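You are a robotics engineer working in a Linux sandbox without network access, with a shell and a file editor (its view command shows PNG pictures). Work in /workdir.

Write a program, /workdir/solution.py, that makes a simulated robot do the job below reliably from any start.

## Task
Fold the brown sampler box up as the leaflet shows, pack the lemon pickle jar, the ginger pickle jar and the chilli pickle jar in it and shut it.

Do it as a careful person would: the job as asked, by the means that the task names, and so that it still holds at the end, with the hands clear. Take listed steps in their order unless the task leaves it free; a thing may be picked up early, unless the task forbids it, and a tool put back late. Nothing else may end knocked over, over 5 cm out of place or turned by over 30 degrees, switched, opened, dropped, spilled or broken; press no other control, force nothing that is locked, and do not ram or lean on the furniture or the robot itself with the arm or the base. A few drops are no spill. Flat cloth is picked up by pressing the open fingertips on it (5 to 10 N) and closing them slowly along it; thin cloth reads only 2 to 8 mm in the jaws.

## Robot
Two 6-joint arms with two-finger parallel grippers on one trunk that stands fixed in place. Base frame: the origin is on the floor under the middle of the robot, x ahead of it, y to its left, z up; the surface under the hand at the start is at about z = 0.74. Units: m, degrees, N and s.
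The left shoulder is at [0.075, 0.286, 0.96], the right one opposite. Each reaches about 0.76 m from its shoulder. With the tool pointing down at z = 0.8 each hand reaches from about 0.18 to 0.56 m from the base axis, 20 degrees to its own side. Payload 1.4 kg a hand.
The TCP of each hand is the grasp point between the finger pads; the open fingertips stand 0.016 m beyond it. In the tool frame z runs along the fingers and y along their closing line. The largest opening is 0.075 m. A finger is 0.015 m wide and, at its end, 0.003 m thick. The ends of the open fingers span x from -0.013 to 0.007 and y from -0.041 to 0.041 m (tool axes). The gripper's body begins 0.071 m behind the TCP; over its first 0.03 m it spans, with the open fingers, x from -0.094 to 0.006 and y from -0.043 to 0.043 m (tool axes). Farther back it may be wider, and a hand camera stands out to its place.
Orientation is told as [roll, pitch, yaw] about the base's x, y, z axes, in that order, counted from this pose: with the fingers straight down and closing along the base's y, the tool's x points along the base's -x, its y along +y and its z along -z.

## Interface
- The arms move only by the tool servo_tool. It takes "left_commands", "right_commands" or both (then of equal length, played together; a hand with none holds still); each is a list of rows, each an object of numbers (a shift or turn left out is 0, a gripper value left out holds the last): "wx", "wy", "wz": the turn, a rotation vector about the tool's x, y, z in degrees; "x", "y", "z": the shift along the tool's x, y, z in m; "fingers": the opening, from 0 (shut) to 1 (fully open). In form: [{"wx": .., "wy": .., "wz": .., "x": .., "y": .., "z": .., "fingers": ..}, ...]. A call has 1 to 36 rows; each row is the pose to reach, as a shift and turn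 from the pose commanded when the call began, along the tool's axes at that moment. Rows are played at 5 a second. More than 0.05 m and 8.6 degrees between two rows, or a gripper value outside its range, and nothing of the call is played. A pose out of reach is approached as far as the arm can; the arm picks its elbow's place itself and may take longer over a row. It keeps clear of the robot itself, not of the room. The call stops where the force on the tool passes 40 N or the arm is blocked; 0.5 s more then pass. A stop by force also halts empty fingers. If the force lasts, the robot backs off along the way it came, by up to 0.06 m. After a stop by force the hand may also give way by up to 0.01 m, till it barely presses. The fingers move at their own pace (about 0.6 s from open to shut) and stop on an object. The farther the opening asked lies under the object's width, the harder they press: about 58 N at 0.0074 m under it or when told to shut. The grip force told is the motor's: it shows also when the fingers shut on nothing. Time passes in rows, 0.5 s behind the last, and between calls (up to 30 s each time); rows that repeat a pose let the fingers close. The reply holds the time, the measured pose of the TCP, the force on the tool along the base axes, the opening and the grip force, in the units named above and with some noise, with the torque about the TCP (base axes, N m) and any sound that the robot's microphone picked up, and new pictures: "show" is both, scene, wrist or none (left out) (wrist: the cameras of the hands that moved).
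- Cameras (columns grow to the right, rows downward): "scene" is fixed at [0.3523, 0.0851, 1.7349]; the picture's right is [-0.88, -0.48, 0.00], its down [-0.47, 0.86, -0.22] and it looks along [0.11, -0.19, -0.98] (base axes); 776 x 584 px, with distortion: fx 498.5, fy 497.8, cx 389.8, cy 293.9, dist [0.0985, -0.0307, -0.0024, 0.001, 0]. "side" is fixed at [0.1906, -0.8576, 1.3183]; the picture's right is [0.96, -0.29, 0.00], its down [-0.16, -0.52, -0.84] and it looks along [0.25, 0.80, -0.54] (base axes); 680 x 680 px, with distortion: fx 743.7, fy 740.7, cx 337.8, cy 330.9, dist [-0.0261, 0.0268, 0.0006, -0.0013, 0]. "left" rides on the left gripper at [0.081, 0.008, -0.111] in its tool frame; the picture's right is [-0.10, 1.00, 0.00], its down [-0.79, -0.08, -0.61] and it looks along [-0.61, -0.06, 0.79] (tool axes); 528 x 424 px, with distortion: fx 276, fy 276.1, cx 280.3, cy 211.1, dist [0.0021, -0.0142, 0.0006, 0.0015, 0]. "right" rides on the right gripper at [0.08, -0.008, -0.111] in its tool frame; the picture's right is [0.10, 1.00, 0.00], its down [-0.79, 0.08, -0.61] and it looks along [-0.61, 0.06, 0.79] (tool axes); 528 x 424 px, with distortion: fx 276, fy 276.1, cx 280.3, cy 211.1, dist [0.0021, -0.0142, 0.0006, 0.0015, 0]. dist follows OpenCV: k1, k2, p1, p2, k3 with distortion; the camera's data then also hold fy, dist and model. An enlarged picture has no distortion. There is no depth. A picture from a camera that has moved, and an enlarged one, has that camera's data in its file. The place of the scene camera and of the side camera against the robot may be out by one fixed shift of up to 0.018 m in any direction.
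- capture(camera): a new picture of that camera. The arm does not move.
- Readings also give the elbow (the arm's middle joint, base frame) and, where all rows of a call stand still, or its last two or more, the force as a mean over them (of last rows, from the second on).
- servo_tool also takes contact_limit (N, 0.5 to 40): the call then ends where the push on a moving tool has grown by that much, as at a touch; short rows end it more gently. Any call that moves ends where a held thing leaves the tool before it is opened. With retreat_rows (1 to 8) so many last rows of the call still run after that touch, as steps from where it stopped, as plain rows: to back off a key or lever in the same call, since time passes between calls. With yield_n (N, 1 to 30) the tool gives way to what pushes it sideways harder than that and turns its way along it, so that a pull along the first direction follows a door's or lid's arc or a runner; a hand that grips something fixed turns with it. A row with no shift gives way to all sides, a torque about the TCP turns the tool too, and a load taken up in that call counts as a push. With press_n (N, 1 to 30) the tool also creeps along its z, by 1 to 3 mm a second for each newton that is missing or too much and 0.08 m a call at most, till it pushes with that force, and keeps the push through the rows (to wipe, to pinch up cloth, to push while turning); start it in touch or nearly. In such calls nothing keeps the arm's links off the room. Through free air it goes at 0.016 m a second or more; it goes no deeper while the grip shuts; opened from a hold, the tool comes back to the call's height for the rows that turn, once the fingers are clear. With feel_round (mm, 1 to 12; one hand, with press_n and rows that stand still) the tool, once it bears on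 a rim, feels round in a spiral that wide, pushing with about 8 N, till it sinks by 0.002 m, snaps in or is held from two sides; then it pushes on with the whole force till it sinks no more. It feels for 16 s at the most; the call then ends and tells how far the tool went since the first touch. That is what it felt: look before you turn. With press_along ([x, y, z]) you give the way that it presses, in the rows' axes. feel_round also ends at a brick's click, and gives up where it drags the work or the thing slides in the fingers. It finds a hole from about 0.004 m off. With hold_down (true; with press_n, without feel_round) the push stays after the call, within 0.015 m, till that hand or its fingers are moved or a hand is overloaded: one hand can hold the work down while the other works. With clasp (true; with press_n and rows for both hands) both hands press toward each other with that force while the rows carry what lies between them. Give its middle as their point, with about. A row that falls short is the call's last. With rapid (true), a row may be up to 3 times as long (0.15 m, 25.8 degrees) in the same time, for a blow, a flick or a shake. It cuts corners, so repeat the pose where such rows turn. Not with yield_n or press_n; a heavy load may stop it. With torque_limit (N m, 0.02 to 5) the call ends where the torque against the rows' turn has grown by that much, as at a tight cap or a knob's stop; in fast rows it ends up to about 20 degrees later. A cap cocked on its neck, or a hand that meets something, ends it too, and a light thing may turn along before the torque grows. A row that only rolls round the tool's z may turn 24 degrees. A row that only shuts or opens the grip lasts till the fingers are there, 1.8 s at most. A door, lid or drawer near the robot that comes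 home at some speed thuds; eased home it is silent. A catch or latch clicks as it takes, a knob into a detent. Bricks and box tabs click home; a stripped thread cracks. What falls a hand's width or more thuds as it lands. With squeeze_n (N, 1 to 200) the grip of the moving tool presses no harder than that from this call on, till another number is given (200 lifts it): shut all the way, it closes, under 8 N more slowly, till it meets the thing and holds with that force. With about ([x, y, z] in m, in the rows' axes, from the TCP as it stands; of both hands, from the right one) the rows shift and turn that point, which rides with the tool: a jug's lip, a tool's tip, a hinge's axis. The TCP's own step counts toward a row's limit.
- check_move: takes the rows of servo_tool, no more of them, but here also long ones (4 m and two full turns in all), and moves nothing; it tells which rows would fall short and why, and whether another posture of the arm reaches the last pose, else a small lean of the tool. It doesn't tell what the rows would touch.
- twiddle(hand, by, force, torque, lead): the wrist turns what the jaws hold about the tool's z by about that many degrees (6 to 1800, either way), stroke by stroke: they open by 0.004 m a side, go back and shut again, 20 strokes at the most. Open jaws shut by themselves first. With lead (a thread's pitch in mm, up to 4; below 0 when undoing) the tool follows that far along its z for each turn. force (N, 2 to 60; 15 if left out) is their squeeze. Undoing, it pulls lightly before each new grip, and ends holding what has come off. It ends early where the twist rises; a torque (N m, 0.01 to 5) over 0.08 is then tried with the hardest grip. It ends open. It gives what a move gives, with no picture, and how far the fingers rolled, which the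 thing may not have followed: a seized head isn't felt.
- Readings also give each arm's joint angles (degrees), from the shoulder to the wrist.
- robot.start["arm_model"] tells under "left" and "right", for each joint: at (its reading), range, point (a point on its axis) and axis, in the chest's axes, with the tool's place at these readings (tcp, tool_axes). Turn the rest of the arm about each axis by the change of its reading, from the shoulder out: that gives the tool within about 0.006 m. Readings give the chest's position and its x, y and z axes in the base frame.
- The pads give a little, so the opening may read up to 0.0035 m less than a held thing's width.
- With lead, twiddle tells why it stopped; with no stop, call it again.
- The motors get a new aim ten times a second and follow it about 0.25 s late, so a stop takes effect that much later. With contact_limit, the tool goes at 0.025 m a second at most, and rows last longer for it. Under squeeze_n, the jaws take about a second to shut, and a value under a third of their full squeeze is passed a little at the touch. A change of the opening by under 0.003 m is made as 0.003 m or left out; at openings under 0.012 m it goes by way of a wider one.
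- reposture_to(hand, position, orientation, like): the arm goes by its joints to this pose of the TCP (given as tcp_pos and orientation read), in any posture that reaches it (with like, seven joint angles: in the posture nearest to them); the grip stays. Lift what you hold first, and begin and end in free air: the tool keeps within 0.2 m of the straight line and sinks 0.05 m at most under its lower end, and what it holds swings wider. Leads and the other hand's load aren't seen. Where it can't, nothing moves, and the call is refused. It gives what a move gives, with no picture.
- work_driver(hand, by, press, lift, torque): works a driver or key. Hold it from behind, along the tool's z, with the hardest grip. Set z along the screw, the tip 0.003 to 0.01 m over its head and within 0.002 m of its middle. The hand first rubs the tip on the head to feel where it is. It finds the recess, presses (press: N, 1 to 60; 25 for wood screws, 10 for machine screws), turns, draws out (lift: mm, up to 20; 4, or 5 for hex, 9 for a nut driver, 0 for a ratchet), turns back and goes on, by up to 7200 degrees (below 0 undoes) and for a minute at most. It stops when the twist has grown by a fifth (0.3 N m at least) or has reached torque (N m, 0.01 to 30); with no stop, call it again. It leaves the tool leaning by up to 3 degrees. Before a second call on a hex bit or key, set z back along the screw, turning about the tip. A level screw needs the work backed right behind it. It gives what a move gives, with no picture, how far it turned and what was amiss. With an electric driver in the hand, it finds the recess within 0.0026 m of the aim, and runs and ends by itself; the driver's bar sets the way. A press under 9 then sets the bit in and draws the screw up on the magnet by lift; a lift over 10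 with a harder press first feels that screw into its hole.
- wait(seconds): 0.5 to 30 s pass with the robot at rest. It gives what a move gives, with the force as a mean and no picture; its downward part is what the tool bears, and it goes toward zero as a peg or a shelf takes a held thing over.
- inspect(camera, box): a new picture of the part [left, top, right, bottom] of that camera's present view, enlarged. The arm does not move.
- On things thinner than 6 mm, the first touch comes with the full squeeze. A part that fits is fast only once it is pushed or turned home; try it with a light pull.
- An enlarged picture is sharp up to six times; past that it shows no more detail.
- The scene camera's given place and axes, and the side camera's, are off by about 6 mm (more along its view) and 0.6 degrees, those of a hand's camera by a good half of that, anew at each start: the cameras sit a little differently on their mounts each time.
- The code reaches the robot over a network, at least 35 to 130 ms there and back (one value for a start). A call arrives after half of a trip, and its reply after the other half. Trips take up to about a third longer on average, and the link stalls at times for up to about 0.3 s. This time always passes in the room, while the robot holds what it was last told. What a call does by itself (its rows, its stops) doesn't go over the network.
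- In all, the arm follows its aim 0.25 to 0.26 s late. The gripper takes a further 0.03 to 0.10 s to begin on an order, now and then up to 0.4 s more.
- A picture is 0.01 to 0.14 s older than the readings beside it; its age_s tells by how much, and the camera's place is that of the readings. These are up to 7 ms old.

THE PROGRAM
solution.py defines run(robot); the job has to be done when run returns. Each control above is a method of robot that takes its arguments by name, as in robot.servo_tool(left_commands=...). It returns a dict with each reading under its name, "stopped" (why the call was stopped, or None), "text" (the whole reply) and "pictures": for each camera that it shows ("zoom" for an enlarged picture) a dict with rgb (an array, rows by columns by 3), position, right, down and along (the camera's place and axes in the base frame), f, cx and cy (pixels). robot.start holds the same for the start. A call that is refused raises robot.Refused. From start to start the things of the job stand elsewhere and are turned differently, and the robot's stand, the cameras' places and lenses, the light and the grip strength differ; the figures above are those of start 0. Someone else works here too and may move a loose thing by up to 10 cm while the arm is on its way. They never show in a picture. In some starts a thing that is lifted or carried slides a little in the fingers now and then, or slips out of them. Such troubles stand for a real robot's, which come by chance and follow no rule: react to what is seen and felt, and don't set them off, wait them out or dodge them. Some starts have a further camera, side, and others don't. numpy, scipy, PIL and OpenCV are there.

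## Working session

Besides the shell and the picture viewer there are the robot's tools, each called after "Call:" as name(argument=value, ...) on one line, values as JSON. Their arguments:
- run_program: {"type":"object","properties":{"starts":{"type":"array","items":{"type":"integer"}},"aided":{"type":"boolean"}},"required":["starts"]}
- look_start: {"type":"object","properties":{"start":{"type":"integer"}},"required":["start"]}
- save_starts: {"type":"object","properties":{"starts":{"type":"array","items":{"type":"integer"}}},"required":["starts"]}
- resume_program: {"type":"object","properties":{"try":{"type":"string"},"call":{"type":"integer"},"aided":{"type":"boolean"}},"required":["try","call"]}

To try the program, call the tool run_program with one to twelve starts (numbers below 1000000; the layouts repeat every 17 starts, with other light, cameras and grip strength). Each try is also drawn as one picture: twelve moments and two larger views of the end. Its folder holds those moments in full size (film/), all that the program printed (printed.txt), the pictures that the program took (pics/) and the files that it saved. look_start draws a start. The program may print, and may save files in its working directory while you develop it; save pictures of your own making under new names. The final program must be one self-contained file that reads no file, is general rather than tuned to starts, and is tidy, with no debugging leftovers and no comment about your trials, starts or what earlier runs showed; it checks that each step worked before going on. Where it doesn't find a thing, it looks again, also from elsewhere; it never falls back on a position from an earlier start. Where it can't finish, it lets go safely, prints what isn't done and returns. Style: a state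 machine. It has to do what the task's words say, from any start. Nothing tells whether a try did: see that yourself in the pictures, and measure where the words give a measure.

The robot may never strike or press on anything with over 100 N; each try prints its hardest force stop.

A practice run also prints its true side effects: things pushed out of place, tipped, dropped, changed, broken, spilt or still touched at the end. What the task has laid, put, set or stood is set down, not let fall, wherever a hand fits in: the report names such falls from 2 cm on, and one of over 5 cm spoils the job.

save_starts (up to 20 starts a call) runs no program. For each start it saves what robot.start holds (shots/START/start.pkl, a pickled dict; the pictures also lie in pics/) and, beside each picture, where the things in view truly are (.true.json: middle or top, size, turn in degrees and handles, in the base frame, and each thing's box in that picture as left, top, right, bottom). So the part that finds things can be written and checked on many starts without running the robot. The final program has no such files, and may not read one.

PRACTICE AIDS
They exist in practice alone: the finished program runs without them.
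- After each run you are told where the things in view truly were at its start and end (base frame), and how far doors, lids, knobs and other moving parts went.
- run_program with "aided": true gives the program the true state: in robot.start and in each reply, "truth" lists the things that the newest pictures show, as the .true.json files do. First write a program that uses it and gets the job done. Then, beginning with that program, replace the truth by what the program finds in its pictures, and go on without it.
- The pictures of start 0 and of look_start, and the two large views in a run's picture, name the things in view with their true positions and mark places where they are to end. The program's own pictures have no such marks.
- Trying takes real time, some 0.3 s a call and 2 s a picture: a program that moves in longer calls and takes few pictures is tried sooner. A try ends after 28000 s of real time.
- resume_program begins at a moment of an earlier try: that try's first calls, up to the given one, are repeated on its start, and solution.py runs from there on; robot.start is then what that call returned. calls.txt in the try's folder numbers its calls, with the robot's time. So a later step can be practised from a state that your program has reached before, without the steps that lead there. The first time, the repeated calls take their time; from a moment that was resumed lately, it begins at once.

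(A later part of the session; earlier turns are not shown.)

```bash
cd /workdir && cat src/m3_rig.py
```

```text
# ---------------------------------------------------------------- where things are

class Trouble(Exception):
    """A step did not work."""


def require(condition, problem):
    if not condition:
        raise Trouble(problem)


def error_modes(chain, q):
    """How the fingertips' true pose departs from the read one, per standard deviation of each cause: the arm's mount,
    its joints' offsets, the hand's build, the joints' sag, and play. The first two shift them least in the home posture."""
    tip, R, points, axes = chain.forward(q)
    J, (home_tip, _, home_J) = chain.jacobian(q)[2] * RAD, chain.home
    shift, swing = np.vstack([np.eye(3), np.zeros((3, 3))]) / 1000, np.vstack([np.zeros((3, 3)), np.eye(3)]) * RAD
    base = swing - np.vstack([skew(tip - home_tip), np.zeros((3, 3))]) * RAD
    offsets = J - np.vstack([home_J[:3], np.zeros((3, 6))]) * RAD
    load = np.cross(axes, points - tip + R[:, 2] * 0.12)[:, 2] * 9.81
    return np.hstack([shift * 2.2, base * 0.4, offsets * [0.7, 0.7, 0.7, 2.8, 2.1, 2.3], shift @ frame(axes[5], axes[4]) * 0.9,
                      swing @ R * 0.3, J * load * np.repeat([0.04, 0.5], 3), shift * 1.5, swing * 0.35])


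class Tracker:
    """A Kalman filter over the box's pose and creases, the errors of the arms and the fixed camera, and the jars."""
    SOURCE = {'scene': slice(20, 26), 'left': slice(26, 56), 'right': slice(56, 86)}
    WRIST, SAG = np.arange(9, 12), np.arange(18, 24)
    JAR = {jar: 86 + 2 * i for i, jar in enumerate(LIDS)}

    def __init__(self):
        self.x = np.zeros(92)
        self.x[:3] = 0.4, -0.1, TABLE
        for hand in HANDS:
            self.x[self.SOURCE[hand].start + self.SAG] = 1.4
        self.P = np.diag(np.r_[0.02, 0.02, 0.001, 0.002, 0.002, 0.06, np.full(14, 0.005), np.ones(72)] ** 2)
        self.posture = dict.fromkeys(HANDS, np.zeros(6))
        self.outline, self.locked, self.leaflet = Outline(), set(), None

    @staticmethod
    def placed(x):
        return Frame(x[:3], turn([x[3], x[4], 0]) @ turn([0, 0, x[5]]))

    @property
    def state(self):
        return self.x.copy(), self.P.copy()

    @state.setter
    def state(self, state):
        self.x, self.P = state[0].copy(), state[1].copy()

    @property
    def box(self):
        return self.placed(self.x.copy())

    @box.setter
    def box(self, box):
        self.x[:3], self.x[3:5] = box.origin, rotvec(box.axes @ rot(UP, -self.heading))[:2]

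    @property
    def heading(self):
        return self.x[5] / RAD

    def angle(self, name):
        return self.x[5 + NAMES.index(name)] / RAD

    def panel(self, name, box=None, **creases):
        """The frame in which a panel has its coordinates of the flat blank; the box may be given another frame or other angles."""
        angles, box = [creases.get(crease, self.angle(crease)) * RAD for crease in NAMES[1:]], box or self.box
        R, t = (part[NAMES.index(name)] for part in unfold(angles))
        return Frame(box.point(t), box.axes @ R)

    def surface(self):
        return self.outline.surface(self.x[6:20])

    def reset(self, i, value, spread):
        self.P[i], self.P[:, i] = 0, 0
        self.x[i], self.P[i, i] = value, spread ** 2

    def expect(self, name, angle, spread):
        self.reset(5 + NAMES.index(name), angle * RAD, spread * RAD)

    def put(self, x, y, heading, spread):
        for i, value, scale in ((0, x, 0.001), (1, y, 0.001), (5, heading * RAD, 0.25 * RAD)):
            self.reset(i, value, spread * scale)

    def loosen(self, spread, **creases):
        """Allows for the box having slid by about this many millimetres, and for creases having moved, unless they are locked."""
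        self.P[[0, 1, 5], [0, 1, 5]] += (spread * np.array([0.001, 0.001, 0.25 * RAD])) ** 2
        for name in creases.keys() - self.locked:
            self.P[5 + NAMES.index(name), 5 + NAMES.index(name)] += (creases[name] * RAD) ** 2

    def lock(self, name, angle):
        self.expect(name, angle, 0.3)
        self.locked.add(name)

    def kept(self, hand, q):
        """The share of the arm's local error at the last look that still holds in this posture."""
        return math.exp(-np.sum((q - self.posture[hand]) ** 2))

    def error(self, hand, chain, q):
        return error_modes(chain, q) @ (self.x[self.SOURCE[hand]] * np.r_[np.ones(24), np.full(6, self.kept(hand, q))])

    def arrive(self, hand, q):
        local, kept = np.arange(self.SOURCE[hand].stop - 6, self.SOURCE[hand].stop), 0.9 * self.kept(hand, q)
        self.x[local] *= kept
        self.P[local] *= kept
        self.P[:, local] *= kept
        self.P[local, local] += 1 - kept ** 2
        self.posture[hand] = q

    def observe(self, view):
        """Updates the state from a view, if the box's edges are found in it; gives the fit or None."""
        self.loosen(0, **{name: 1 for name in NAMES[1:] if abs(self.angle(name)) > 6})
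        M = np.zeros((26, len(self.x)))
        M[:20, :20], M[20:, self.SOURCE[view.camera]] = np.eye(20), view.modes

        def place(y):
            box, eye = self.placed(y), view.eye(y[20:])
            return y[6:20], eye.axes.T @ box.axes, eye.local(box.origin) / 1000

        y, S = M @ self.x, M @ self.P @ M.T
        fit = fit_outline(view.picture, y, S, box_outline(self.outline, place), card_edges)
        if fit is None or fit['weight'].sum() < 3:
            return None
        fit['score'] = (fit['support'] - 0.4) @ fit['weight']
        fit['weight'] *= np.where(fit['tags'][:, 1], 0.25, 1)
        fit['quality'] = np.average(fit['support'], weights=fit['weight'])
        if fit['quality'] < 0.5:
            return None
        gain = np.linalg.solve(S + np.eye(26) * 1e-13, M @ self.P).T
        self.x = self.x + gain @ (fit['x'] - y)
        self.P = self.P + gain @ (fit['P'] - S) @ gain.T
        self.P = (self.P + self.P.T) / 2
        return fit

    def calibrate(self, view):
        """The same for an early view from a hand, whose wrist may be so far off that the fit has to be begun from several sides."""
        before, best = self.state, (0, self.state)
        wrist = self.SOURCE[view.camera].start + self.WRIST
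        for step in [0] + [far * self.P[i] / math.sqrt(self.P[i, i]) for i in wrist for far in (-2.5, 2.5)]:
            self.x += step
            fit = self.observe(view)
            if fit and fit['score'] > 1.1 * best[0]:
                best = fit['score'], self.state
            self.state = before
            if fit and fit['quality'] > 0.7 and fit['surprise'] < 20:
                break
        self.state = best[1]

    def jar(self, jar):
        return np.r_[self.x[self.JAR[jar]:][:2], TABLE]

    def put_jar(self, jar, place, spread):
        for k in (0, 1):
            self.reset(self.JAR[jar] + k, place[k], spread / 1000)

    def sight(self, view, jar):
        """Updates the state from where a view shows a jar's lid; tells whether it does."""
        found = spot_lid(view.picture, self.eye(view), jar)
        if found is None:
            return False
        seen, i = self.eye(view).local(found[0]), self.JAR[jar]

        def miss(x):
            X = view.eye(view.modes @ x[self.SOURCE[view.camera]]).local((x[i], x[i + 1], LID_HEIGHT))
            return X[:2] * seen[2] / X[2] - seen[:2]

        for moved in (np.linalg.norm(found[0][:2] - self.x[i:i + 2]) > 0.15, True):
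            if moved and found[1] > CLEAR_LID and self.P[i, i] < 0.5:
                return False
            if moved:
                self.put_jar(jar, found[0], 100)
            error = miss(self.x)
            H = np.array([miss(self.x + d) - error for d in np.eye(len(self.x)) * 1e-5]).T / 1e-5
            S = H @ self.P @ H.T + np.eye(2) * found[1] ** 2
            if error @ np.linalg.solve(S, error) < 14:
                break
        gain = np.linalg.solve(S, H @ self.P).T
        self.x, self.P = self.x - gain @ error, self.P - gain @ S @ gain.T
        return True

    def eye(self, view):
        return view.eye(view.modes @ self.x[self.SOURCE[view.camera]])


class View(collections.namedtuple('View', 'camera picture carrier mount modes')):
    """A picture with the read pose of what carries its camera, the mount on that, and the modes of its error."""

    def eye(self, error):
        R = turn(error[3:]) @ self.carrier.axes
        return Frame(self.carrier.origin + error[:3] + R @ self.mount[0], R @ self.mount[1])


# ---------------------------------------------------------------- the robot

CHEST = np.array([[-0.1, -0.43, 0.80], [0.15, 0.43, 0.89]])
HEAD = np.array([[-0.15, -0.15, 0.89], [0.05, 0.15, 1.5]])


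def hand_balls(opening):
    """Balls that cover a hand, in the tool's axes from between the fingertips: x, y, z and radius."""
    finger = [(x, y + opening / 2, z, r) for x, y, z, r in (
        (2, 2, -5, 5), (-9, 2, -5, 5), (1, 4, -16, 6), (-17, 3, -16, 6), (0, 6, -29, 8), (-28, 4, -29, 7),
        (-3, 9, -45, 11), (-40, 5, -44, 9), (-6, 12, -65, 15), (-56, 6, -61, 11), (-74, 6, -77, 12))]
    finger += [(-15, 26, -100, 24), (-72, 22, -100, 22)]
    middle = [(-35, 0, -110, 28), (0, 0, -135, 36), (0, 0, -175, 45), (50, 0, -140, 12), (90, 0, -138, 20)]
    return np.array(finger + [(x, -y, z, r) for x, y, z, r in finger] + middle) / 1000


class Arm:
    """One arm: its kinematics, its camera's mount, its last readings and the pose last commanded."""
    STIFFNESS = np.array([250, 400, 350, 11, 12, 10.0])

    def __init__(self, name, start, tracker):
        self.name, self.tracker = name, tracker
        self.chain = Chain(start['arm_model'][name], np.array(start['chest position']))
        self.read(start)
        self.command, self.stopped = self.reading, False
        picture, (tip, R) = Picture(start['pictures'][name]), self.reading
        self.nominal = R.T @ (picture.position - tip), R.T @ picture.axes
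        self.mount = fit_mount(picture, *self.nominal)

    def read(self, reply):
        def value(key):
            return np.array(reply[f'{self.name}_{key}'])
        R = Rotation.from_euler('xyz', value('orientation'), degrees=True).as_matrix() @ DOWN
        self.reading = value('tcp_pos') + R[:, 2] * TIP, R
        self.joints = value('joint angles')
        self.q = self.joints[Chain.JOINTS] * RAD
        self.width, self.grip, self.force = float(value('width')) * 1000, float(value('grip_force')), value('ft_force')

    @property
    def pose(self):
        """Where the fingertips truly are."""
        return self.true_pose(self.q, *self.reading)

    @property
    def astray(self):
        return np.linalg.norm(self.command[0] - self.reading[0])

    def true_pose(self, q, tip, R):
        error = self.tracker.error(self.name, self.chain, q)
        return Aim(tip + error[:3], turn(error[3:]) @ R)

    def radial(self, point):
        return bearing(point - self.chain.points[0])

    def distance(self, point):
        return np.linalg.norm((point - self.chain.points[0])[:2])

    def solve(self, aim, q=None):
        """Posture and margin to the limits for an aim, and the pose to command so that the soft joints give its force."""
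        q = self.chain.inverse(aim.tip, aim.R, q)[0]
        for _ in range(4):
            error, last = self.tracker.error(self.name, self.chain, q), q
            q, margin = self.chain.inverse(aim.tip - error[:3], turn(-error[3:]) @ aim.R, q)
            if np.abs(q - last).max() * np.linalg.norm(error[3:]) < 0.002:
                break
        bent = q
        if aim.force is not None:
            lever = np.zeros(3) if aim.at is None else aim.at - aim.tip
            bent = q + self.chain.jacobian(q)[2].T @ np.r_[aim.force, np.cross(lever, aim.force)] / self.STIFFNESS
        return q, margin, self.chain.forward(np.clip(bent, *self.chain.limits.T))[:2]

    def balls(self, Q, opening, errors=None):
        """Centres and radii of balls that cover the hand and the arm, for a stack of postures with these errors of pose."""
        errors = self.errors(Q) if errors is None else errors
        tip, R, points, axes = self.chain.forward(Q)
        hand, k = hand_balls(opening), np.linspace(0, 1, 5)[:, None]
        offsets = hand[:, :3] @ R.transpose(0, 2, 1)
        links = [points[:, None, a] * (1 - k) + points[:, None, a + 1] * k for a in (2, 3)]
        links.append(points[:, None, 4] - axes[:, None, 4] * self.chain.axes[0, 2] * 0.045)
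        centres = np.concatenate([(tip + errors[:, :3])[:, None] + offsets + np.cross(errors[:, None, 3:], offsets)] + links, 1)
        return centres, np.r_[hand[:, 3], np.full(5, 0.05), np.full(5, 0.045), 0.038]

    def errors(self, Q):
        return np.array([self.tracker.error(self.name, self.chain, q) for q in Q])


class Rig:
    """Moves the arms through aims and takes pictures."""

    def __init__(self, robot, tracker):
        self.robot, self.tracker, self.heard = robot, tracker, ''
        self.arms = {name: Arm(name, robot.start, tracker) for name in HANDS}
        self.scene = {key: value for key, value in robot.start['pictures']['scene'].items() if key != 'rgb'}
        self.scene_size = robot.start['pictures']['scene']['rgb'].shape[1::-1]

    def rows(self, ways, pace):
        """Evenly spaced commands for each hand, with the hands' aims kept in step."""
        rows = {name: [] for name in ways}
        last = {name: (self.arms[name].command, self.arms[name].q) for name in ways}
        for i in range(max(map(len, ways.values()))):
            legs = {}
            for name, aims in ways.items():
                aim, (begin, q) = aims[min(i, len(aims) - 1)], last[name]
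                if aim.tip is not None:
                    q, margin, end = self.arms[name].solve(aim, q)
                    require(margin > -3, 'a pose is out of reach')
                    last[name] = end, q
                end = last[name][0]
                legs[name] = begin, end[0] - begin[0], rotvec(begin[1].T @ end[1]), aim.opening
            n = math.ceil(max(max(np.linalg.norm(d) / 0.04, np.linalg.norm(w) / (8.4 * RAD), 0.01) for _, d, w, _ in legs.values()) / pace)
            for name, ((tip, R), d, w, opening) in legs.items():
                rows[name] += [(tip + d * k / n, R @ turn(w * k / n), opening) for k in range(1, n + 1)]
        return rows

    def move(self, ways, pace=1.0, holding=False, **options):
        """Plays the aims of one hand or both. Unless a hand is holding a jar, card that leaves the jaws ends nothing."""
        rows = self.rows(ways, pace)
        while any(rows.values()):
            commands = {}
            for name, poses in rows.items():
                tip0, R0 = self.arms[name].command
                commands[name + '_commands'] = [
                    dict(zip(('x', 'y', 'z', 'wx', 'wy', 'wz'), np.r_[R0.T @ (tip - tip0 - (R - R0)[:, 2] * TIP), rotvec(R0.T @ R) / RAD].tolist()),
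                         **({} if opening is None else {'fingers': float(np.clip(opening / 75, 0, 1))}))
                    for tip, R, opening in poses[:36]]
            reply = self.take(self.call('servo_tool', **commands, **options))
            row = re.search(r'stopped in row (\d+)', reply['text'])
            missed = any(float(far) > 0.008 or float(askew) > 4 for far, askew in re.findall(r'short by ([\d.]+) m and ([\d.]+)', reply['text']))
            done, short = int(row.group(1)) if row else 36, reply['stopped'] or missed
            for name, arm in self.arms.items():
                if name in rows:
                    arm.command = rows[name][:done][-1][:2]
                if (short or 'now the measured one' in reply['text']) and (name in rows or f'{name} hand' in reply['text']):
                    arm.command, arm.stopped = arm.reading, True
                arm.stopped |= name in rows and 'short by' in reply['text']
            if short:
                require('held thing left' in reply['text'] and not holding, reply['stopped'] or 'a pose is out of reach')
                rows = {name: self.bridge(self.arms[name].command, poses[min(done, len(poses) - 1):]) for name, poses in rows.items()}
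            else:
                rows = {name: poses[36:] for name, poses in rows.items()}

    @staticmethod
    def bridge(begin, poses):
        """The remaining commands, led into from where a stop left the hand."""
        (tip, R), (end_tip, end_R, opening) = begin, poses[0]
        return [(tip + (end_tip - tip) * k, R @ turn(rotvec(R.T @ end_R) * k), opening) for k in (1 / 3, 2 / 3)] + poses

    def settle(self, hand):
        """Commands the pose of a hand in free air outright, where the pose that its rows count from is known only roughly."""
        arm = self.arms[hand]
        if arm.stopped or arm.astray > 0.004:
            tip, R = arm.command
            with contextlib.suppress(Trouble):
                self.take(self.call('reposture_to', hand=hand, position=(tip - R[:, 2] * TIP).tolist(), like=arm.joints.tolist(),
                                    orientation=Rotation.from_matrix(R @ DOWN).as_euler('xyz', degrees=True).tolist()))
                arm.stopped = False

    def call(self, control, **arguments):
        try:
            reply = getattr(self.robot, control)(**arguments)
        except self.robot.Refused as refusal:
            raise Trouble(str(refusal)) from refusal
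        self.heard += reply['text']
        return reply

    def take(self, reply):
        for arm in self.arms.values():
            arm.read(reply)
        return reply

    def wait(self, seconds):
        self.take(self.call('wait', seconds=seconds))

    def view(self, camera, centre=None, half=0.3):
        """A new view, with the robot masked out; the fixed camera's may be enlarged round a point."""
        if centre is None or camera in HANDS:
            reply = self.call('capture', camera=camera)
        else:
            X = np.array([self.scene[key] for key in ('right', 'down', 'along')]) @ (centre - self.scene['position'])
            uv, reach = X[:2] / X[2] * self.scene['f'] + [self.scene['cx'], self.scene['cy']], half * self.scene['f'] / X[2]
            window = np.r_[np.maximum(uv - reach, 0), np.minimum(uv + reach, self.scene_size)].astype(int).tolist()
            reply = self.call('inspect', camera=camera, box=window)
        picture = Picture(reply['pictures'].get('zoom') or reply['pictures'][camera])
        if camera in HANDS:
            arm = self.arms[camera]
            if arm.width > 74 and arm.mount[2] < 0.9:
                arm.mount = max(arm.mount, fit_mount(picture, *arm.nominal), key=lambda mount: mount[2])
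            self.tracker.arrive(camera, arm.q)
            R = picture.axes @ arm.nominal[1].T
            view = View(camera, picture, Frame(picture.position - R @ arm.nominal[0], R), arm.mount, error_modes(arm.chain, arm.q))
            for piece in hand_pieces(arm.width):
                picture.hide((piece - arm.mount[0]) @ arm.mount[1], 1)
        else:
            view = View(camera, picture, Frame(picture.position, picture.axes), (np.zeros(3), np.eye(3)),
                        np.diag([0.008] * 3 + [0.6 * RAD] * 3))
        eye = self.tracker.eye(view)
        picture.hide(eye.local(np.array(list(itertools.product(*CHEST.T)))) / 1000, 3)
        for name, arm in self.arms.items():
            if name != camera:
                centres, radii = arm.balls(arm.q[None], arm.width)
                upper_arm = np.linspace(*arm.chain.forward(arm.q)[2][1:3], 7)
                picture.hide_balls(eye.local(np.vstack([centres[0], upper_arm])) / 1000, np.r_[radii, np.full(7, 0.045)] + 0.012)
        return view


class Planner:
    """Finds ways for an arm that keep clear of the room, the box, the jars and the other arm."""

    def __init__(self, rig, hand, jars, depth, opening, load=0):
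        self.depth, self.leaflet = depth, rig.tracker.leaflet
        self.arm, self.opening, self.load, self.jars = rig.arms[hand], opening, load, np.reshape(list(jars), (-1, 3))
        other = rig.arms[HANDS[1 - HANDS.index(hand)]]
        centres, radii = other.balls(other.q[None], other.width)
        self.other = centres[0, radii > 0.0105], radii[radii > 0.0105] + 0.012
        self.card = cKDTree(rig.tracker.box.point(rig.tracker.surface()))

    def gaps(self, Q, errors=None):
        """For each posture, the least gap to each kind of obstacle."""
        C, r = self.arm.balls(Q, self.opening, errors)
        if self.load:
            C, r = np.concatenate([C, C[:, [0, 13]].mean(1)[:, None]], 1), np.r_[r, self.load]
        x, y, z = C.transpose(2, 0, 1)
        jar = np.hypot(np.maximum(np.linalg.norm(C[..., None, :2] - self.jars[:, :2], axis=-1) - 0.022, 0),
                       np.maximum(z - TABLE - 0.04, 0)[..., None]).min(2, initial=1)
        leaflet = (0.69 + 0.75 * (z - TABLE) - x + y) * 0.62
        if self.leaflet:
            across, _, before = standing(*self.leaflet).local(C).transpose(2, 0, 1)
            leaflet = np.max([before, np.abs(across) - LEAFLET[0] / 2], 0) / 1000 - 0.008
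        gaps = dict(table=z - TABLE, wall=(self.depth + 0.07 - x - y) * 0.71, jar=jar, leaflet=np.maximum(leaflet, z - TABLE - 0.27),
                    chest=np.linalg.norm(C - np.clip(C, *CHEST), axis=-1) - 0.25 * r,
                    head=np.linalg.norm(C - np.clip(C, *HEAD), axis=-1),
                    card=np.minimum(self.card.query(C, distance_upper_bound=0.09)[0], 0.09) - HALF / 1000,
                    arm=(np.linalg.norm(C[:, :, None] - self.other[0], axis=-1) - self.other[1]).min(2))
        return {kind: (gap - r).min(1) for kind, gap in gaps.items()}

    def rate(self, aims, ignore=()):
        """The least gap in millimetres along these aims. An arm that is nearly stretched counts as a small gap."""
        Q, q = [], None
        for aim in aims:
            q, margin, _ = self.arm.solve(aim, q)
            if margin < 0:
                return -1000
            Q.append(q)
        gaps = dict(self.gaps(np.array(Q)), elbow=(np.array(Q)[:, 2] / RAD - Chain.ELBOW_EASY) / 1000)
        return min(gap.min() * 1000 for kind, gap in gaps.items() if kind not in ignore)

    def route(self, goal):
        """Postures from the present one to the goal, and how badly they cut into the wanted gaps."""
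        chain, rng = self.arm.chain, np.random.default_rng(0)
        ends = np.array([self.arm.q, goal])
        end_tips, end_gaps, end_errors = chain.forward(ends)[0], self.gaps(ends), self.arm.errors(ends)

        def dense(vias, degrees):
            knots = [ends[0], *vias, ends[1]]
            return np.vstack([np.linspace(a, b, int(np.abs(b - a).max() / (degrees * RAD)) + 2)[1:] for a, b in zip(knots, knots[1:])])

        def cost(vias):
            Q = dense(vias, 2.5)
            travelled = np.linalg.norm(chain.forward(Q)[0][:, None] - end_tips, axis=2)
            short = sum(np.maximum(np.minimum(0.03, (end_gaps[kind] + 0.25 * travelled).min(1)) - 0.003 - gap, 0).sum()
                        for kind, gap in self.gaps(Q, np.linspace(*end_errors, len(Q))).items())
            return short * 3000 + len(Q), short

        low, high = np.maximum(chain.limits[:, 0] + 0.05, [-3, -3, Chain.ELBOW_EASY * RAD, -3, 0.25, -3]), chain.limits[:, 1] - [0.05, 0.05, 0.1, 0.05, 0.25, 0.05]
        vias, best = [], cost([])
        for k in range(500 if best[1] > 0 else 0):
            fresh = k < 100 or not len(vias)
            around = np.linspace(*ends, 5)[1:4] if fresh else vias
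            trial = around + rng.normal(size=(3, 6)) * (0.08 if fresh else rng.choice([0.03, 0.12]))
            trial = np.clip(trial + rng.normal(size=6) * (0.35 if fresh else 0.04), low, high)
            if (result := cost(trial)) < best:
                vias, best = trial, result
            if k > 160 and best[1] < 0.001:
                break
        return dense(vias, 6), best[1]
```

```bash
cd /workdir && sed -n 1,330p src/m5_job.py
```

```text
# ---------------------------------------------------------------- the job

# Where the box is worked on (x, y, heading), so that both arms reach the part in hand.
CLAW_PLACE = (0.395, -0.12, 46)
EAR_PLACE = (0.402, -0.05, 55)
FRONT_EAR_PLACE = (0.385, -0.04, 55)
ROLL_PLACE = (0.335, -0.125, 53)
TIP_PLACE = (0.41, -0.03, 48)
LID_PLACE = (0.415, -0.03, 60)
WING_PLACE = (0.418, -0.02, 51)
SHUT_PLACE = (0.396, -0.028, 75)

# The steps of the job in their order: the state that begins each, and what it gets done.
STEPS = (('side_walls', ('far wall', 'near wall')), ('back_ears', ('near back ear', 'far back ear')),
         ('front_ears', ('near front ear', 'far front ear')), ('roll_front', ('front wall',)), ('back_wall', ('back wall',)),
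         ('crease_lid', ('lid crease',)), ('wings', ('near wing', 'far wing')), ('flap', ('flap',)), ('pack', tuple(LIDS)),
         ('lower_lid', ('flap in the tray',)), ('press_lid', ('shut lid',)))

# The least angles at which the creases have to stay for the later steps.
LEAST = {'near back ear': 84, 'far back ear': 84, 'near front ear': 62, 'far front ear': 70, 'near wing': 86, 'far wing': 86, 'flap': 52}

# The angle of the back wall while a finger holds it against the ears.
HELD_BACK = 86

TABLE_EDGE = 0.3
POCKETS = ((22, -40, 3), (-38, -6, 3), (25, 21, 3))


class Job(Hands):
    """The state machine: each state does one step, checks it and names the next state."""

    def survey(self):
        self.rest_both()
        self.search(np.arange(-180, 180, 5))
        self.see_jars('scene')
        for hand, views in (('right', ((40, 0, 35), (20, 20, -35))), ('left', ((60, 20, 35), (90, 30, -35)))):
            for u, v, lean in views:
                tip = self.tracker.box.point((u, v, 130))
                tip[:2] = np.clip(tip[:2], (0.34, -0.07), (0.42, 0.05))
                R = facing(self.arms[hand].radial(tip), 15) @ rot([1, 0, 0], lean * 0.6) @ rot(UP, lean)
                self.travel(hand, Aim(tip, R, 75))
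                self.see_jars(hand, early=True)
            self.rest(hand)
        self.find_leaflet()
        return self.clear_table

    def clear_table(self):
        """Stands fallen jars up, and moves those aside that stand where the box is going to be worked on."""
        places = (SHUT_PLACE,) if 'flap' in self.done else (TIP_PLACE, LID_PLACE, WING_PLACE, SHUT_PLACE) if 'front wall' in self.done \
            else (CLAW_PLACE, EAR_PLACE, FRONT_EAR_PLACE, ROLL_PLACE)
        if loose := [jar for jar in LIDS if jar not in self.done]:
            self.find_jars(loose)
            swept = self.swept(*places)
            if in_the_way := list(self.fallen) or self.jars_near(swept, 0.031):
                for jar in sorted(in_the_way, key=lambda jar: -self.tracker.jar(jar)[:2].sum()):
                    self.shift_jar(jar, swept)
                self.rest_both()
                return self.clear_table
        return self.next_step()

    def next_step(self):
        return next(getattr(self, state) for state, parts in STEPS if not self.done.issuperset(parts))

    # ---- side walls

    def side_walls(self):
        """Chooses a wall that is still to be raised, and the place on it where the right hand has most room."""
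        todo = [s for s in (-1, 1) if SIDES[s] + ' wall' not in self.done]
        if not todo:
            return self.next_step()
        if todo == [1]:
            self.place_tray(CLAW_PLACE)
        planner, options = self.planner('right', 74), []
        for top, u, s in itertools.product((145, 135), (0, -25, 25, -50, 50), todo):
            crease, lean = self.side(s, u), min(top, 138) if s > 0 else top
            aims = [crease.finger(np.array([-14, 0, z]), 87, 74) for z in (45, 0)] + [self.clawing(crease, np.zeros(3), lean + 3, 45, 27)]
            x, y, _ = crease.point((60, 0, 0))
            room = min(25, planner.rate(aims, ignore=('table', 'card')), (x - y - TABLE_EDGE) * 707)
            options.append((room - (145 - top) + self.tracker.angle(SIDES[s] + ' wall'), s, u, lean))
        room, *self.hook = max(options, key=lambda option: option[0])
        if room < 0 and len(todo) == 2 or room < -30 and todo == [-1]:
            return self.pull_blank
        require(room > -30, 'the side wall is out of reach')
        return self.claw_wall

    def pull_blank(self):
        """Draws the flat blank closer, with both fingertips on the table behind its far edge or its front edge."""
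        def behind(pitch, gap, z, newtons=0):
            tip = self.tracker.box.point(np.add(edge, np.multiply(outward, gap)) + UP * z)
            return Aim(tip, facing(bearing(self.tracker.box.axes @ outward), pitch), 75, -UP * newtons)

        offset = self.tracker.box.local(lying(*EAR_PLACE).origin)
        edge, outward = min((((-72, -131, 0), (0, -1, 0)), ((192.6, 0, 0), (1, 0, 0))), key=lambda option: offset @ option[1])
        stroke = np.clip(-offset @ outward, 30, 130)
        ways = [(hand, pitch) for pitch in (10, 20, 30, 40) for hand in ('right', 'left') if self.planner(hand, 75).rate(
            [behind(pitch, 24, 60), behind(pitch, 24, 0), behind(pitch, -stroke, 0)], ignore=('table', 'card', 'leaflet', 'arm')) > 3]
        require(ways, 'the blank is out of reach')
        hand, pitch = ways[0]
        self.approach(hand, lambda: behind(pitch, 18, 60), 'scene')
        self.go(hand, [behind(pitch, 18, z) for z in (25, 12, 6, 2)] + [behind(pitch, 18, 1, 4)] * 2)
        level = self.tracker.box.local(self.arms[hand].pose.tip)[2]
        self.go(hand, [behind(pitch, gap, level, 3) for gap in steps(18, 6 - stroke, 6)] + [behind(pitch, 10 - stroke, z) for z in (level, 15, 70)])
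        self.tracker.put(*self.tracker.box.point(np.multiply(outward, -stroke))[:2], self.tracker.heading, 12)
        self.locate('scene', hand)
        self.rest(hand)
        return self.clear_table

    @staticmethod
    def clawing(crease, tip, lean, gap, newtons):
        """The jaws shut on a wall's width, the inner finger pressed into the crease; less so, once the wall has risen."""
        k = ramp(lean, 105, 140)
        return crease.finger(tip, lean, gap, gap - 8, force=-way(90 + 14 * k) * newtons * (1 - 0.2 * k))

    def over_wall(self, x, z, gap, newtons=0, pitch=0):
        """The jaws upright across the chosen side wall, told by the inner fingertip."""
        return self.side(*self.hook[:2]).finger(np.array([x, 0, z]), 86.5, gap, pitch=pitch, force=-UP * newtons)._replace(at=None)

    def claw_wall(self):
        """One finger stands in the crease, the other hooks the wall's edge, and the hand leans inward.
        The wall keeps half of that bend, so that it takes a few strokes."""
        def inner_tip():
            return crease.local(arm.pose.tip) - way(86.5 - 90) * arm.width / 2

        (s, u, top), arm = self.hook, self.arms['right']
        wall = SIDES[s] + ' wall'
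        self.approach('right', lambda: self.over_wall(-14, 45, 73.5, pitch=8), *(['scene'] if self.tracker.angle(wall) < 15 else []))
        crease, angle = self.side(s, u), self.tracker.angle(wall)
        if angle > 36:
            return self.pinch_wall
        self.go('right', [self.over_wall(-14, z, 73.5, pitch=z / 6) for z in (25, 12, 6, 3)] + [self.over_wall(-14, 2, 73.5, n) for n in (5, 10, 10)])
        level = inner_tip()[2]
        newtons, span = 27 - 5 * ramp(angle, 5, 25) - self.failures['claw_wall'], 49.5 * cs(angle)[0]
        self.go('right', [self.over_wall(-10, level, 61.5, 12)] + [self.over_wall(-3, level, 49.5, n) for n in (12, 12, newtons, newtons)])
        newtons -= np.clip(arm.force[2] - newtons + 2, 0, 12)
        self.go('right', [self.over_wall(-3, level, 49.5, newtons)])
        self.tracker.loosen(2, **{wall: 15})
        self.go('right', [Aim(opening=gap) for gap in steps(49.5, span - 10, 3.5) + [span - 10] for _ in range(3)], squeeze_n=24)
        width, tip = arm.width, inner_tip()
        self.go('right', [self.clawing(crease, tip, lean, width, newtons) for lean in [88.5] + steps(88.5, top, 6) + [top] * 2])
        self.go('right', [crease.finger(tip, top, 57.5, force=-UP * 10)] * 2 + [crease.finger(tip + UP * 5, top, 59.5)]
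                + [crease.finger(tip + (-9, 0, 8), lean, 68) for lean in steps(top, 86.5)] + [self.over_wall(-14, 45, 73.5, pitch=8)], squeeze_n=200)
        self.measure(wall, (angle / 2 + 28, angle, 72), 'right')
        return self.claw_wall

    def pinch_wall(self):
        """The jaws rise with the edge of the steep wall while they close, which turns it upright between them."""
        wall = SIDES[self.hook[0]] + ' wall'
        self.go('right', [self.over_wall(*at, pitch=16) for at in ((-14, 20, 73.5), (-14, 7, 73.5), (-8, 6, 55))])
        self.go('right', [self.over_wall(*at, pitch=16) for at in ((-5, 6, 45), (-4, 12, 34), (-3, 16, 24), (-3, 18, 15), (-3, 18, 8))], pace=0.15)
        self.pinch('right', self.side(*self.hook[:2]).astride(88, 0, 16, 16), 1, 4.5, f'the {wall}')
        self.tracker.expect(wall, 86, 3)
        self.tracker.loosen(4)
        self.locate('right')
        self.carry('right', CLAW_PLACE if self.hook[0] < 0 and 'near wall' not in self.done else EAR_PLACE)
        return self.bend_wall

    def bend_wall(self):
        """Bends the pinched wall far enough inward that it stays up."""
        def astride(angle, opening, radius=16):
            return crease.astride(angle, opening, radius, 16)

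        s = self.hook[0]
        wall, crease = SIDES[s] + ' wall', self.side(s, self.tracker.box.local(self.arms['right'].pose.tip)[0])
        self.go('right', [astride(angle, 0) for angle in steps(88, 145)])
        self.rig.wait(15)
        require(self.arms['right'].width > 1, f'the {wall} slipped out of the jaws')
        self.go('right', [astride(angle, 0) for angle in steps(145, 82)] + [astride(82, 30, radius) for radius in (17, 25, 85)])
        self.tracker.loosen(4)
        require(self.measure(wall, (76, 45), 'right', 'scene') > 60, f'the {wall} does not stay up')
        self.done.add(wall)
        return self.side_walls

    # ---- ears

    def back_ears(self):
        self.place_tray(EAR_PLACE)
        self.rest('right')
        self.hold_down('left', 165, 20, 25)
        for s in SIDES:
            self.fold_ear('right', f'{SIDES[s]} back ear', lambda: self.back_ear_aims(s))
        self.lift_off('left')
        return self.front_ears

    def place_tray(self, place):
        """Brings the tray back to its place, should it have slid away."""
        if self.misplaced(place, 11):
            self.take_far_wall()
            self.carry('right', place)
            self.let_go('right')

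    def front_ears(self):
        self.rest('left')
        self.take_far_wall()
        self.carry('right', FRONT_EAR_PLACE)
        self.press_far_wall(84, 12)
        self.fold_ear('left', 'near front ear', self.near_front_ear_aims)
        self.fold_ear('left', 'far front ear', self.far_front_ear_aims)
        self.press_far_wall(84, 0)
        return self.roll_front

    def fold_ear(self, hand, ear, aims):
        if ear not in self.done:
            self.approach(hand, lambda: aims()[0])
            self.go(hand, aims())
            self.tracker.loosen(2, **{ear.split()[0] + ' wall': 6})
            require(self.measure(ear, (90, 75, 45, 10), *HANDS, 'scene') > LEAST[ear], f'the {ear} does not stay in')
            self.done.add(ear)

    def at_ear(self, s, end, along, inside, height=26, gap=0, lean=86, pitch=0, yaw=0, push=(0, 0)):
        """The inner fingertip, told from the hinge of an ear at the back (end -1) or the front (end 1)."""
        wall, crease, beyond = self.tracker.angle(SIDES[s] + ' wall'), self.side(s, end * 83.2), ALONG * -end
        inward, (c, n) = way(wall + 90), cs(pitch)
        tip = way(wall) * height + inward * inside + beyond * along
        aim = crease.aim(tip, -way(lean) * c - ALONG * n, rot(np.cross(beyond, inward), yaw) @ ALONG, gap, beyond * push[0] + inward * push[1], tip)
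        return aim._replace(tip=aim.tip + aim.R[:, 1] * np.sign(aim.R[:, 1] @ crease.axes[:, 0]) * gap / 2000)

    def back_ear_aims(self, s):
        """One finger sweeps the ear round and squeezes it against the side wall, which the other finger backs.
        The hand leans away from the ear at first, so that it pushes low down and does not tip the wall over."""
        def sweep(angle, height=26):
            c, n = cs(angle)
            return self.at_ear(s, -1, 45 * c + 12 * ramp(angle, 50, 100), np.interp(angle, (70, 150), (45, 40)) * n - 5 * c, height,
                               np.interp(angle, (20, 75, 100, 150), (0, 58, 57, 36)), np.interp(angle, (-20, 15, 30, 80), (82, 67, 67, 86)),
                               np.interp(angle, (20, 80), (10 - 10 * s, 28)), np.interp(angle, (10, 45, 60, 100), (22, 48, 48, 0)), np.array([-n, c]) * 2.5 * ramp(angle, 0, 60))

        def astride(along, inside, gap, pitch=28, height=24):
            return self.at_ear(s, -1, along, inside, height, gap, pitch=pitch)

        return [sweep(-20, 75), sweep(-20, 45)] + [sweep(angle) for angle in [-20] + steps(-20, 150, 10)] \
            + [astride(-30, 20, 32), astride(-41, 12, 24)] + [astride(-41, 4.5, 6)._replace(opening=0)] * 5 \
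            + [astride(-41, 14, 26)] * 2 + [astride(-41, 14, 26, 25, 55), astride(-35, 14, 26, 15, 80)]

    def near_front_ear_aims(self):
        def sweep(angle, height=26):
            c, n = cs(angle)
            inside = 43 * n - 5 * c
            return self.at_ear(1, 1, 44 * c + 8 * ramp(angle, 0, 70), inside, height, max(0, inside + 12), np.interp(angle, (30, 110), (60, 86)),
                               10 - 6 * ramp(angle, 0, 70), 0, np.array([-n, c]) * 2.5 * ramp(angle, 0, 60))

        return [sweep(-20, 75), sweep(-20, 45)] + [sweep(angle) for angle in [-20] + steps(-20, 140, 10) + [140] * 4] \
            + [self.at_ear(1, 1, -27, 30, height, 42, pitch=pitch) for height, pitch in ((26, 4), (50, 8), (75, 14))]

    def far_front_ear_aims(self):
        """The shut fingers draw the ear in and press it against its wall, which the other hand holds."""
        def sweep(angle, height=28):
            c, n = cs(angle)
            crease = self.front(-84 + 46 * n - 14 * max(c, 0) + 9 * ramp(angle, 100, 150))
            return crease.jaws((46 * c - 3.3, 0, height), 75, 0, np.interp(angle, (0, 90, 140), (32, 26, 33)), np.array([-n, c, 0]) * 3 * ramp(angle, 0, 60))

        return [sweep(-15, 80), sweep(-15, 50)] + [sweep(angle) for angle in [-15] + steps(-15, 165, 10) + [165] * 4 + steps(165, 115)] + [sweep(115, 85)]

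    # ---- front wall

    def get_under_front(self):
        """Sets the near wall upright; then the right hand lifts the tray so that the left fingers get under the front wall."""
        def beside(angle, up=0):
            return self.side(1, 45).jaws(way(angle) * 38 + way(angle - 90) * 5 + UP * up, np.interp(angle, (40, 86), (72, 83)), 0)

        def low(u, z):
            return self.front(25).jaws((u - 86.5, 0, z - HALF), 47, 0, 18)

        self.approach('left', lambda: beside(40, 45))
        self.go('left', [beside(40)] + [beside(angle) for angle in steps(40, 96) + [96] * 3 + steps(96, 55, 3)] + [beside(40), beside(40, 45)])
        self.tracker.expect('near wall', 73, 4)
        self.approach('left', lambda: low(205, 70))
        grip = self.arms['right'].pose
        self.go('right', [raised(grip, 26)._replace(R=rot(self.tracker.box.axes[:, 1], -6) @ grip.R)], pace=0.25)
        self.go('left', [low(212, 40), low(210, 11), low(168, 9)])
        self.go('right', [raised(grip, 12)], pace=0.3)

    def roll_front(self):
        """One left finger raises the front wall and rolls the inner wall over the ears; the other backs the front wall.
        The inner wall is rocked on the way, which lets an ear that it has caught creep back into its place."""
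        def behind(front, roll, closing=0):
            """The inner finger behind the inner wall, with the front wall at one angle and the roll at another."""
            radius = 23 + 10 * max(ramp(front, 55, 90), ramp(roll, 22, 60)) + 8 * ramp(roll, 130, 155)
            tip = way(front) * 49.1 + way(front + roll / 2) * 6.9 + way(front + roll) * radius + way(front + roll - 90) * 3
            lean, gap = np.interp(closing, (90, 135, 158), (60, 85, 91)), np.interp(closing, (90, 135, 158), (60, 41, 28))
            return self.front(25).finger(tip, lean - 13 * ramp(roll, 22, 10), gap * ramp(roll, 22, 72), pitch=16)

        self.take_far_wall()
        self.carry('right', ROLL_PLACE)
        front, roll = self.tracker.angle('front'), min(90, self.tracker.angle('top') + self.tracker.angle('inner'))
        if front < 20:
            self.get_under_front()
            front, roll = 5, 10
        else:
            entry = behind(front - 8, roll - 12)
            self.travel('left', withdrawn(entry, 60))
            self.go('left', [entry])
        self.press_far_wall(76, 15)
        self.go('left', [behind(a, max(roll, 10 + a * 0.13)) for a in steps(front, 90, 7)])
        self.press_far_wall(88, 15)
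        self.go('left', [behind(90, a) for a in steps(max(roll, 22), 90) + [100, 112, 112, 100, 88, 88] * 4])
        self.go('left', [behind(90, a, a) for a in steps(84, 152, 6)])
        for _ in range(3):
            if self.arms['left'].width > 10.8:
                self.go('left', [behind(90, 158, 158)] * 3 + [self.on_roll(25, z, opening, 16, lean) for z, opening, lean in ((10, 18, 90), (11, 10, 88))]
                        + [self.on_roll(25, 12, 0, 16, 87)] * 4)
        require(7.5 < self.arms['left'].width < 11.5, 'the front wall does not roll shut')
        self.pinching.add('left')
        for name, angle in (('front', 90), ('top', 64), ('inner', 116), ('near wall', 89), ('far wall', 89), ('near front ear', 90), ('far front ear', 90)):
            self.tracker.expect(name, angle, 2)
        self.locate('left')
        self.go('left', [self.on_roll(25, 20, 13, 16)] * 2)
        for newtons in (8, 8, 8, 12, 18):
            self.go('left', [self.on_roll(42, 20, 13, 35)] * 2, squeeze_n=200)
            for squeeze in (200, newtons):
                self.go('left', [self.on_roll(42, 20, 0, 35)] * 5, squeeze_n=squeeze)
            if self.arms['left'].width < 9.6 and self.arms['left'].grip < newtons + 6:
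                break
        self.press_far_wall(88, 0)
        self.let_go('right')
        return self.lock_front

    def on_top(self, u, v, z, newtons=0, lean=(0, 0.1)):
        return self.tracker.box.aim((u, v, z), (*lean, -1), (-1, 0, 0), 0, -UP * newtons)

    def lock_front(self):
        """The left hand keeps the roll together while the right fingertips press its tabs into the slots."""
        def on_top(z, newtons=0):
            return self.on_top(81.5, -48, z, newtons)

        self.approach('right', lambda: on_top(85))
        self.rig.heard = ''
        self.go('right', [on_top(z) for z in (66, 60, 56)] + [on_top(53, n) for n in (4, 8, 12)])
        for newtons in (18, 23, 27, 29, 31, 31, 33, 33):
            if 'click' not in self.rig.heard:
                self.go('right', [on_top(52, newtons - 2), on_top(52, newtons)])
                self.rig.wait(2)
```

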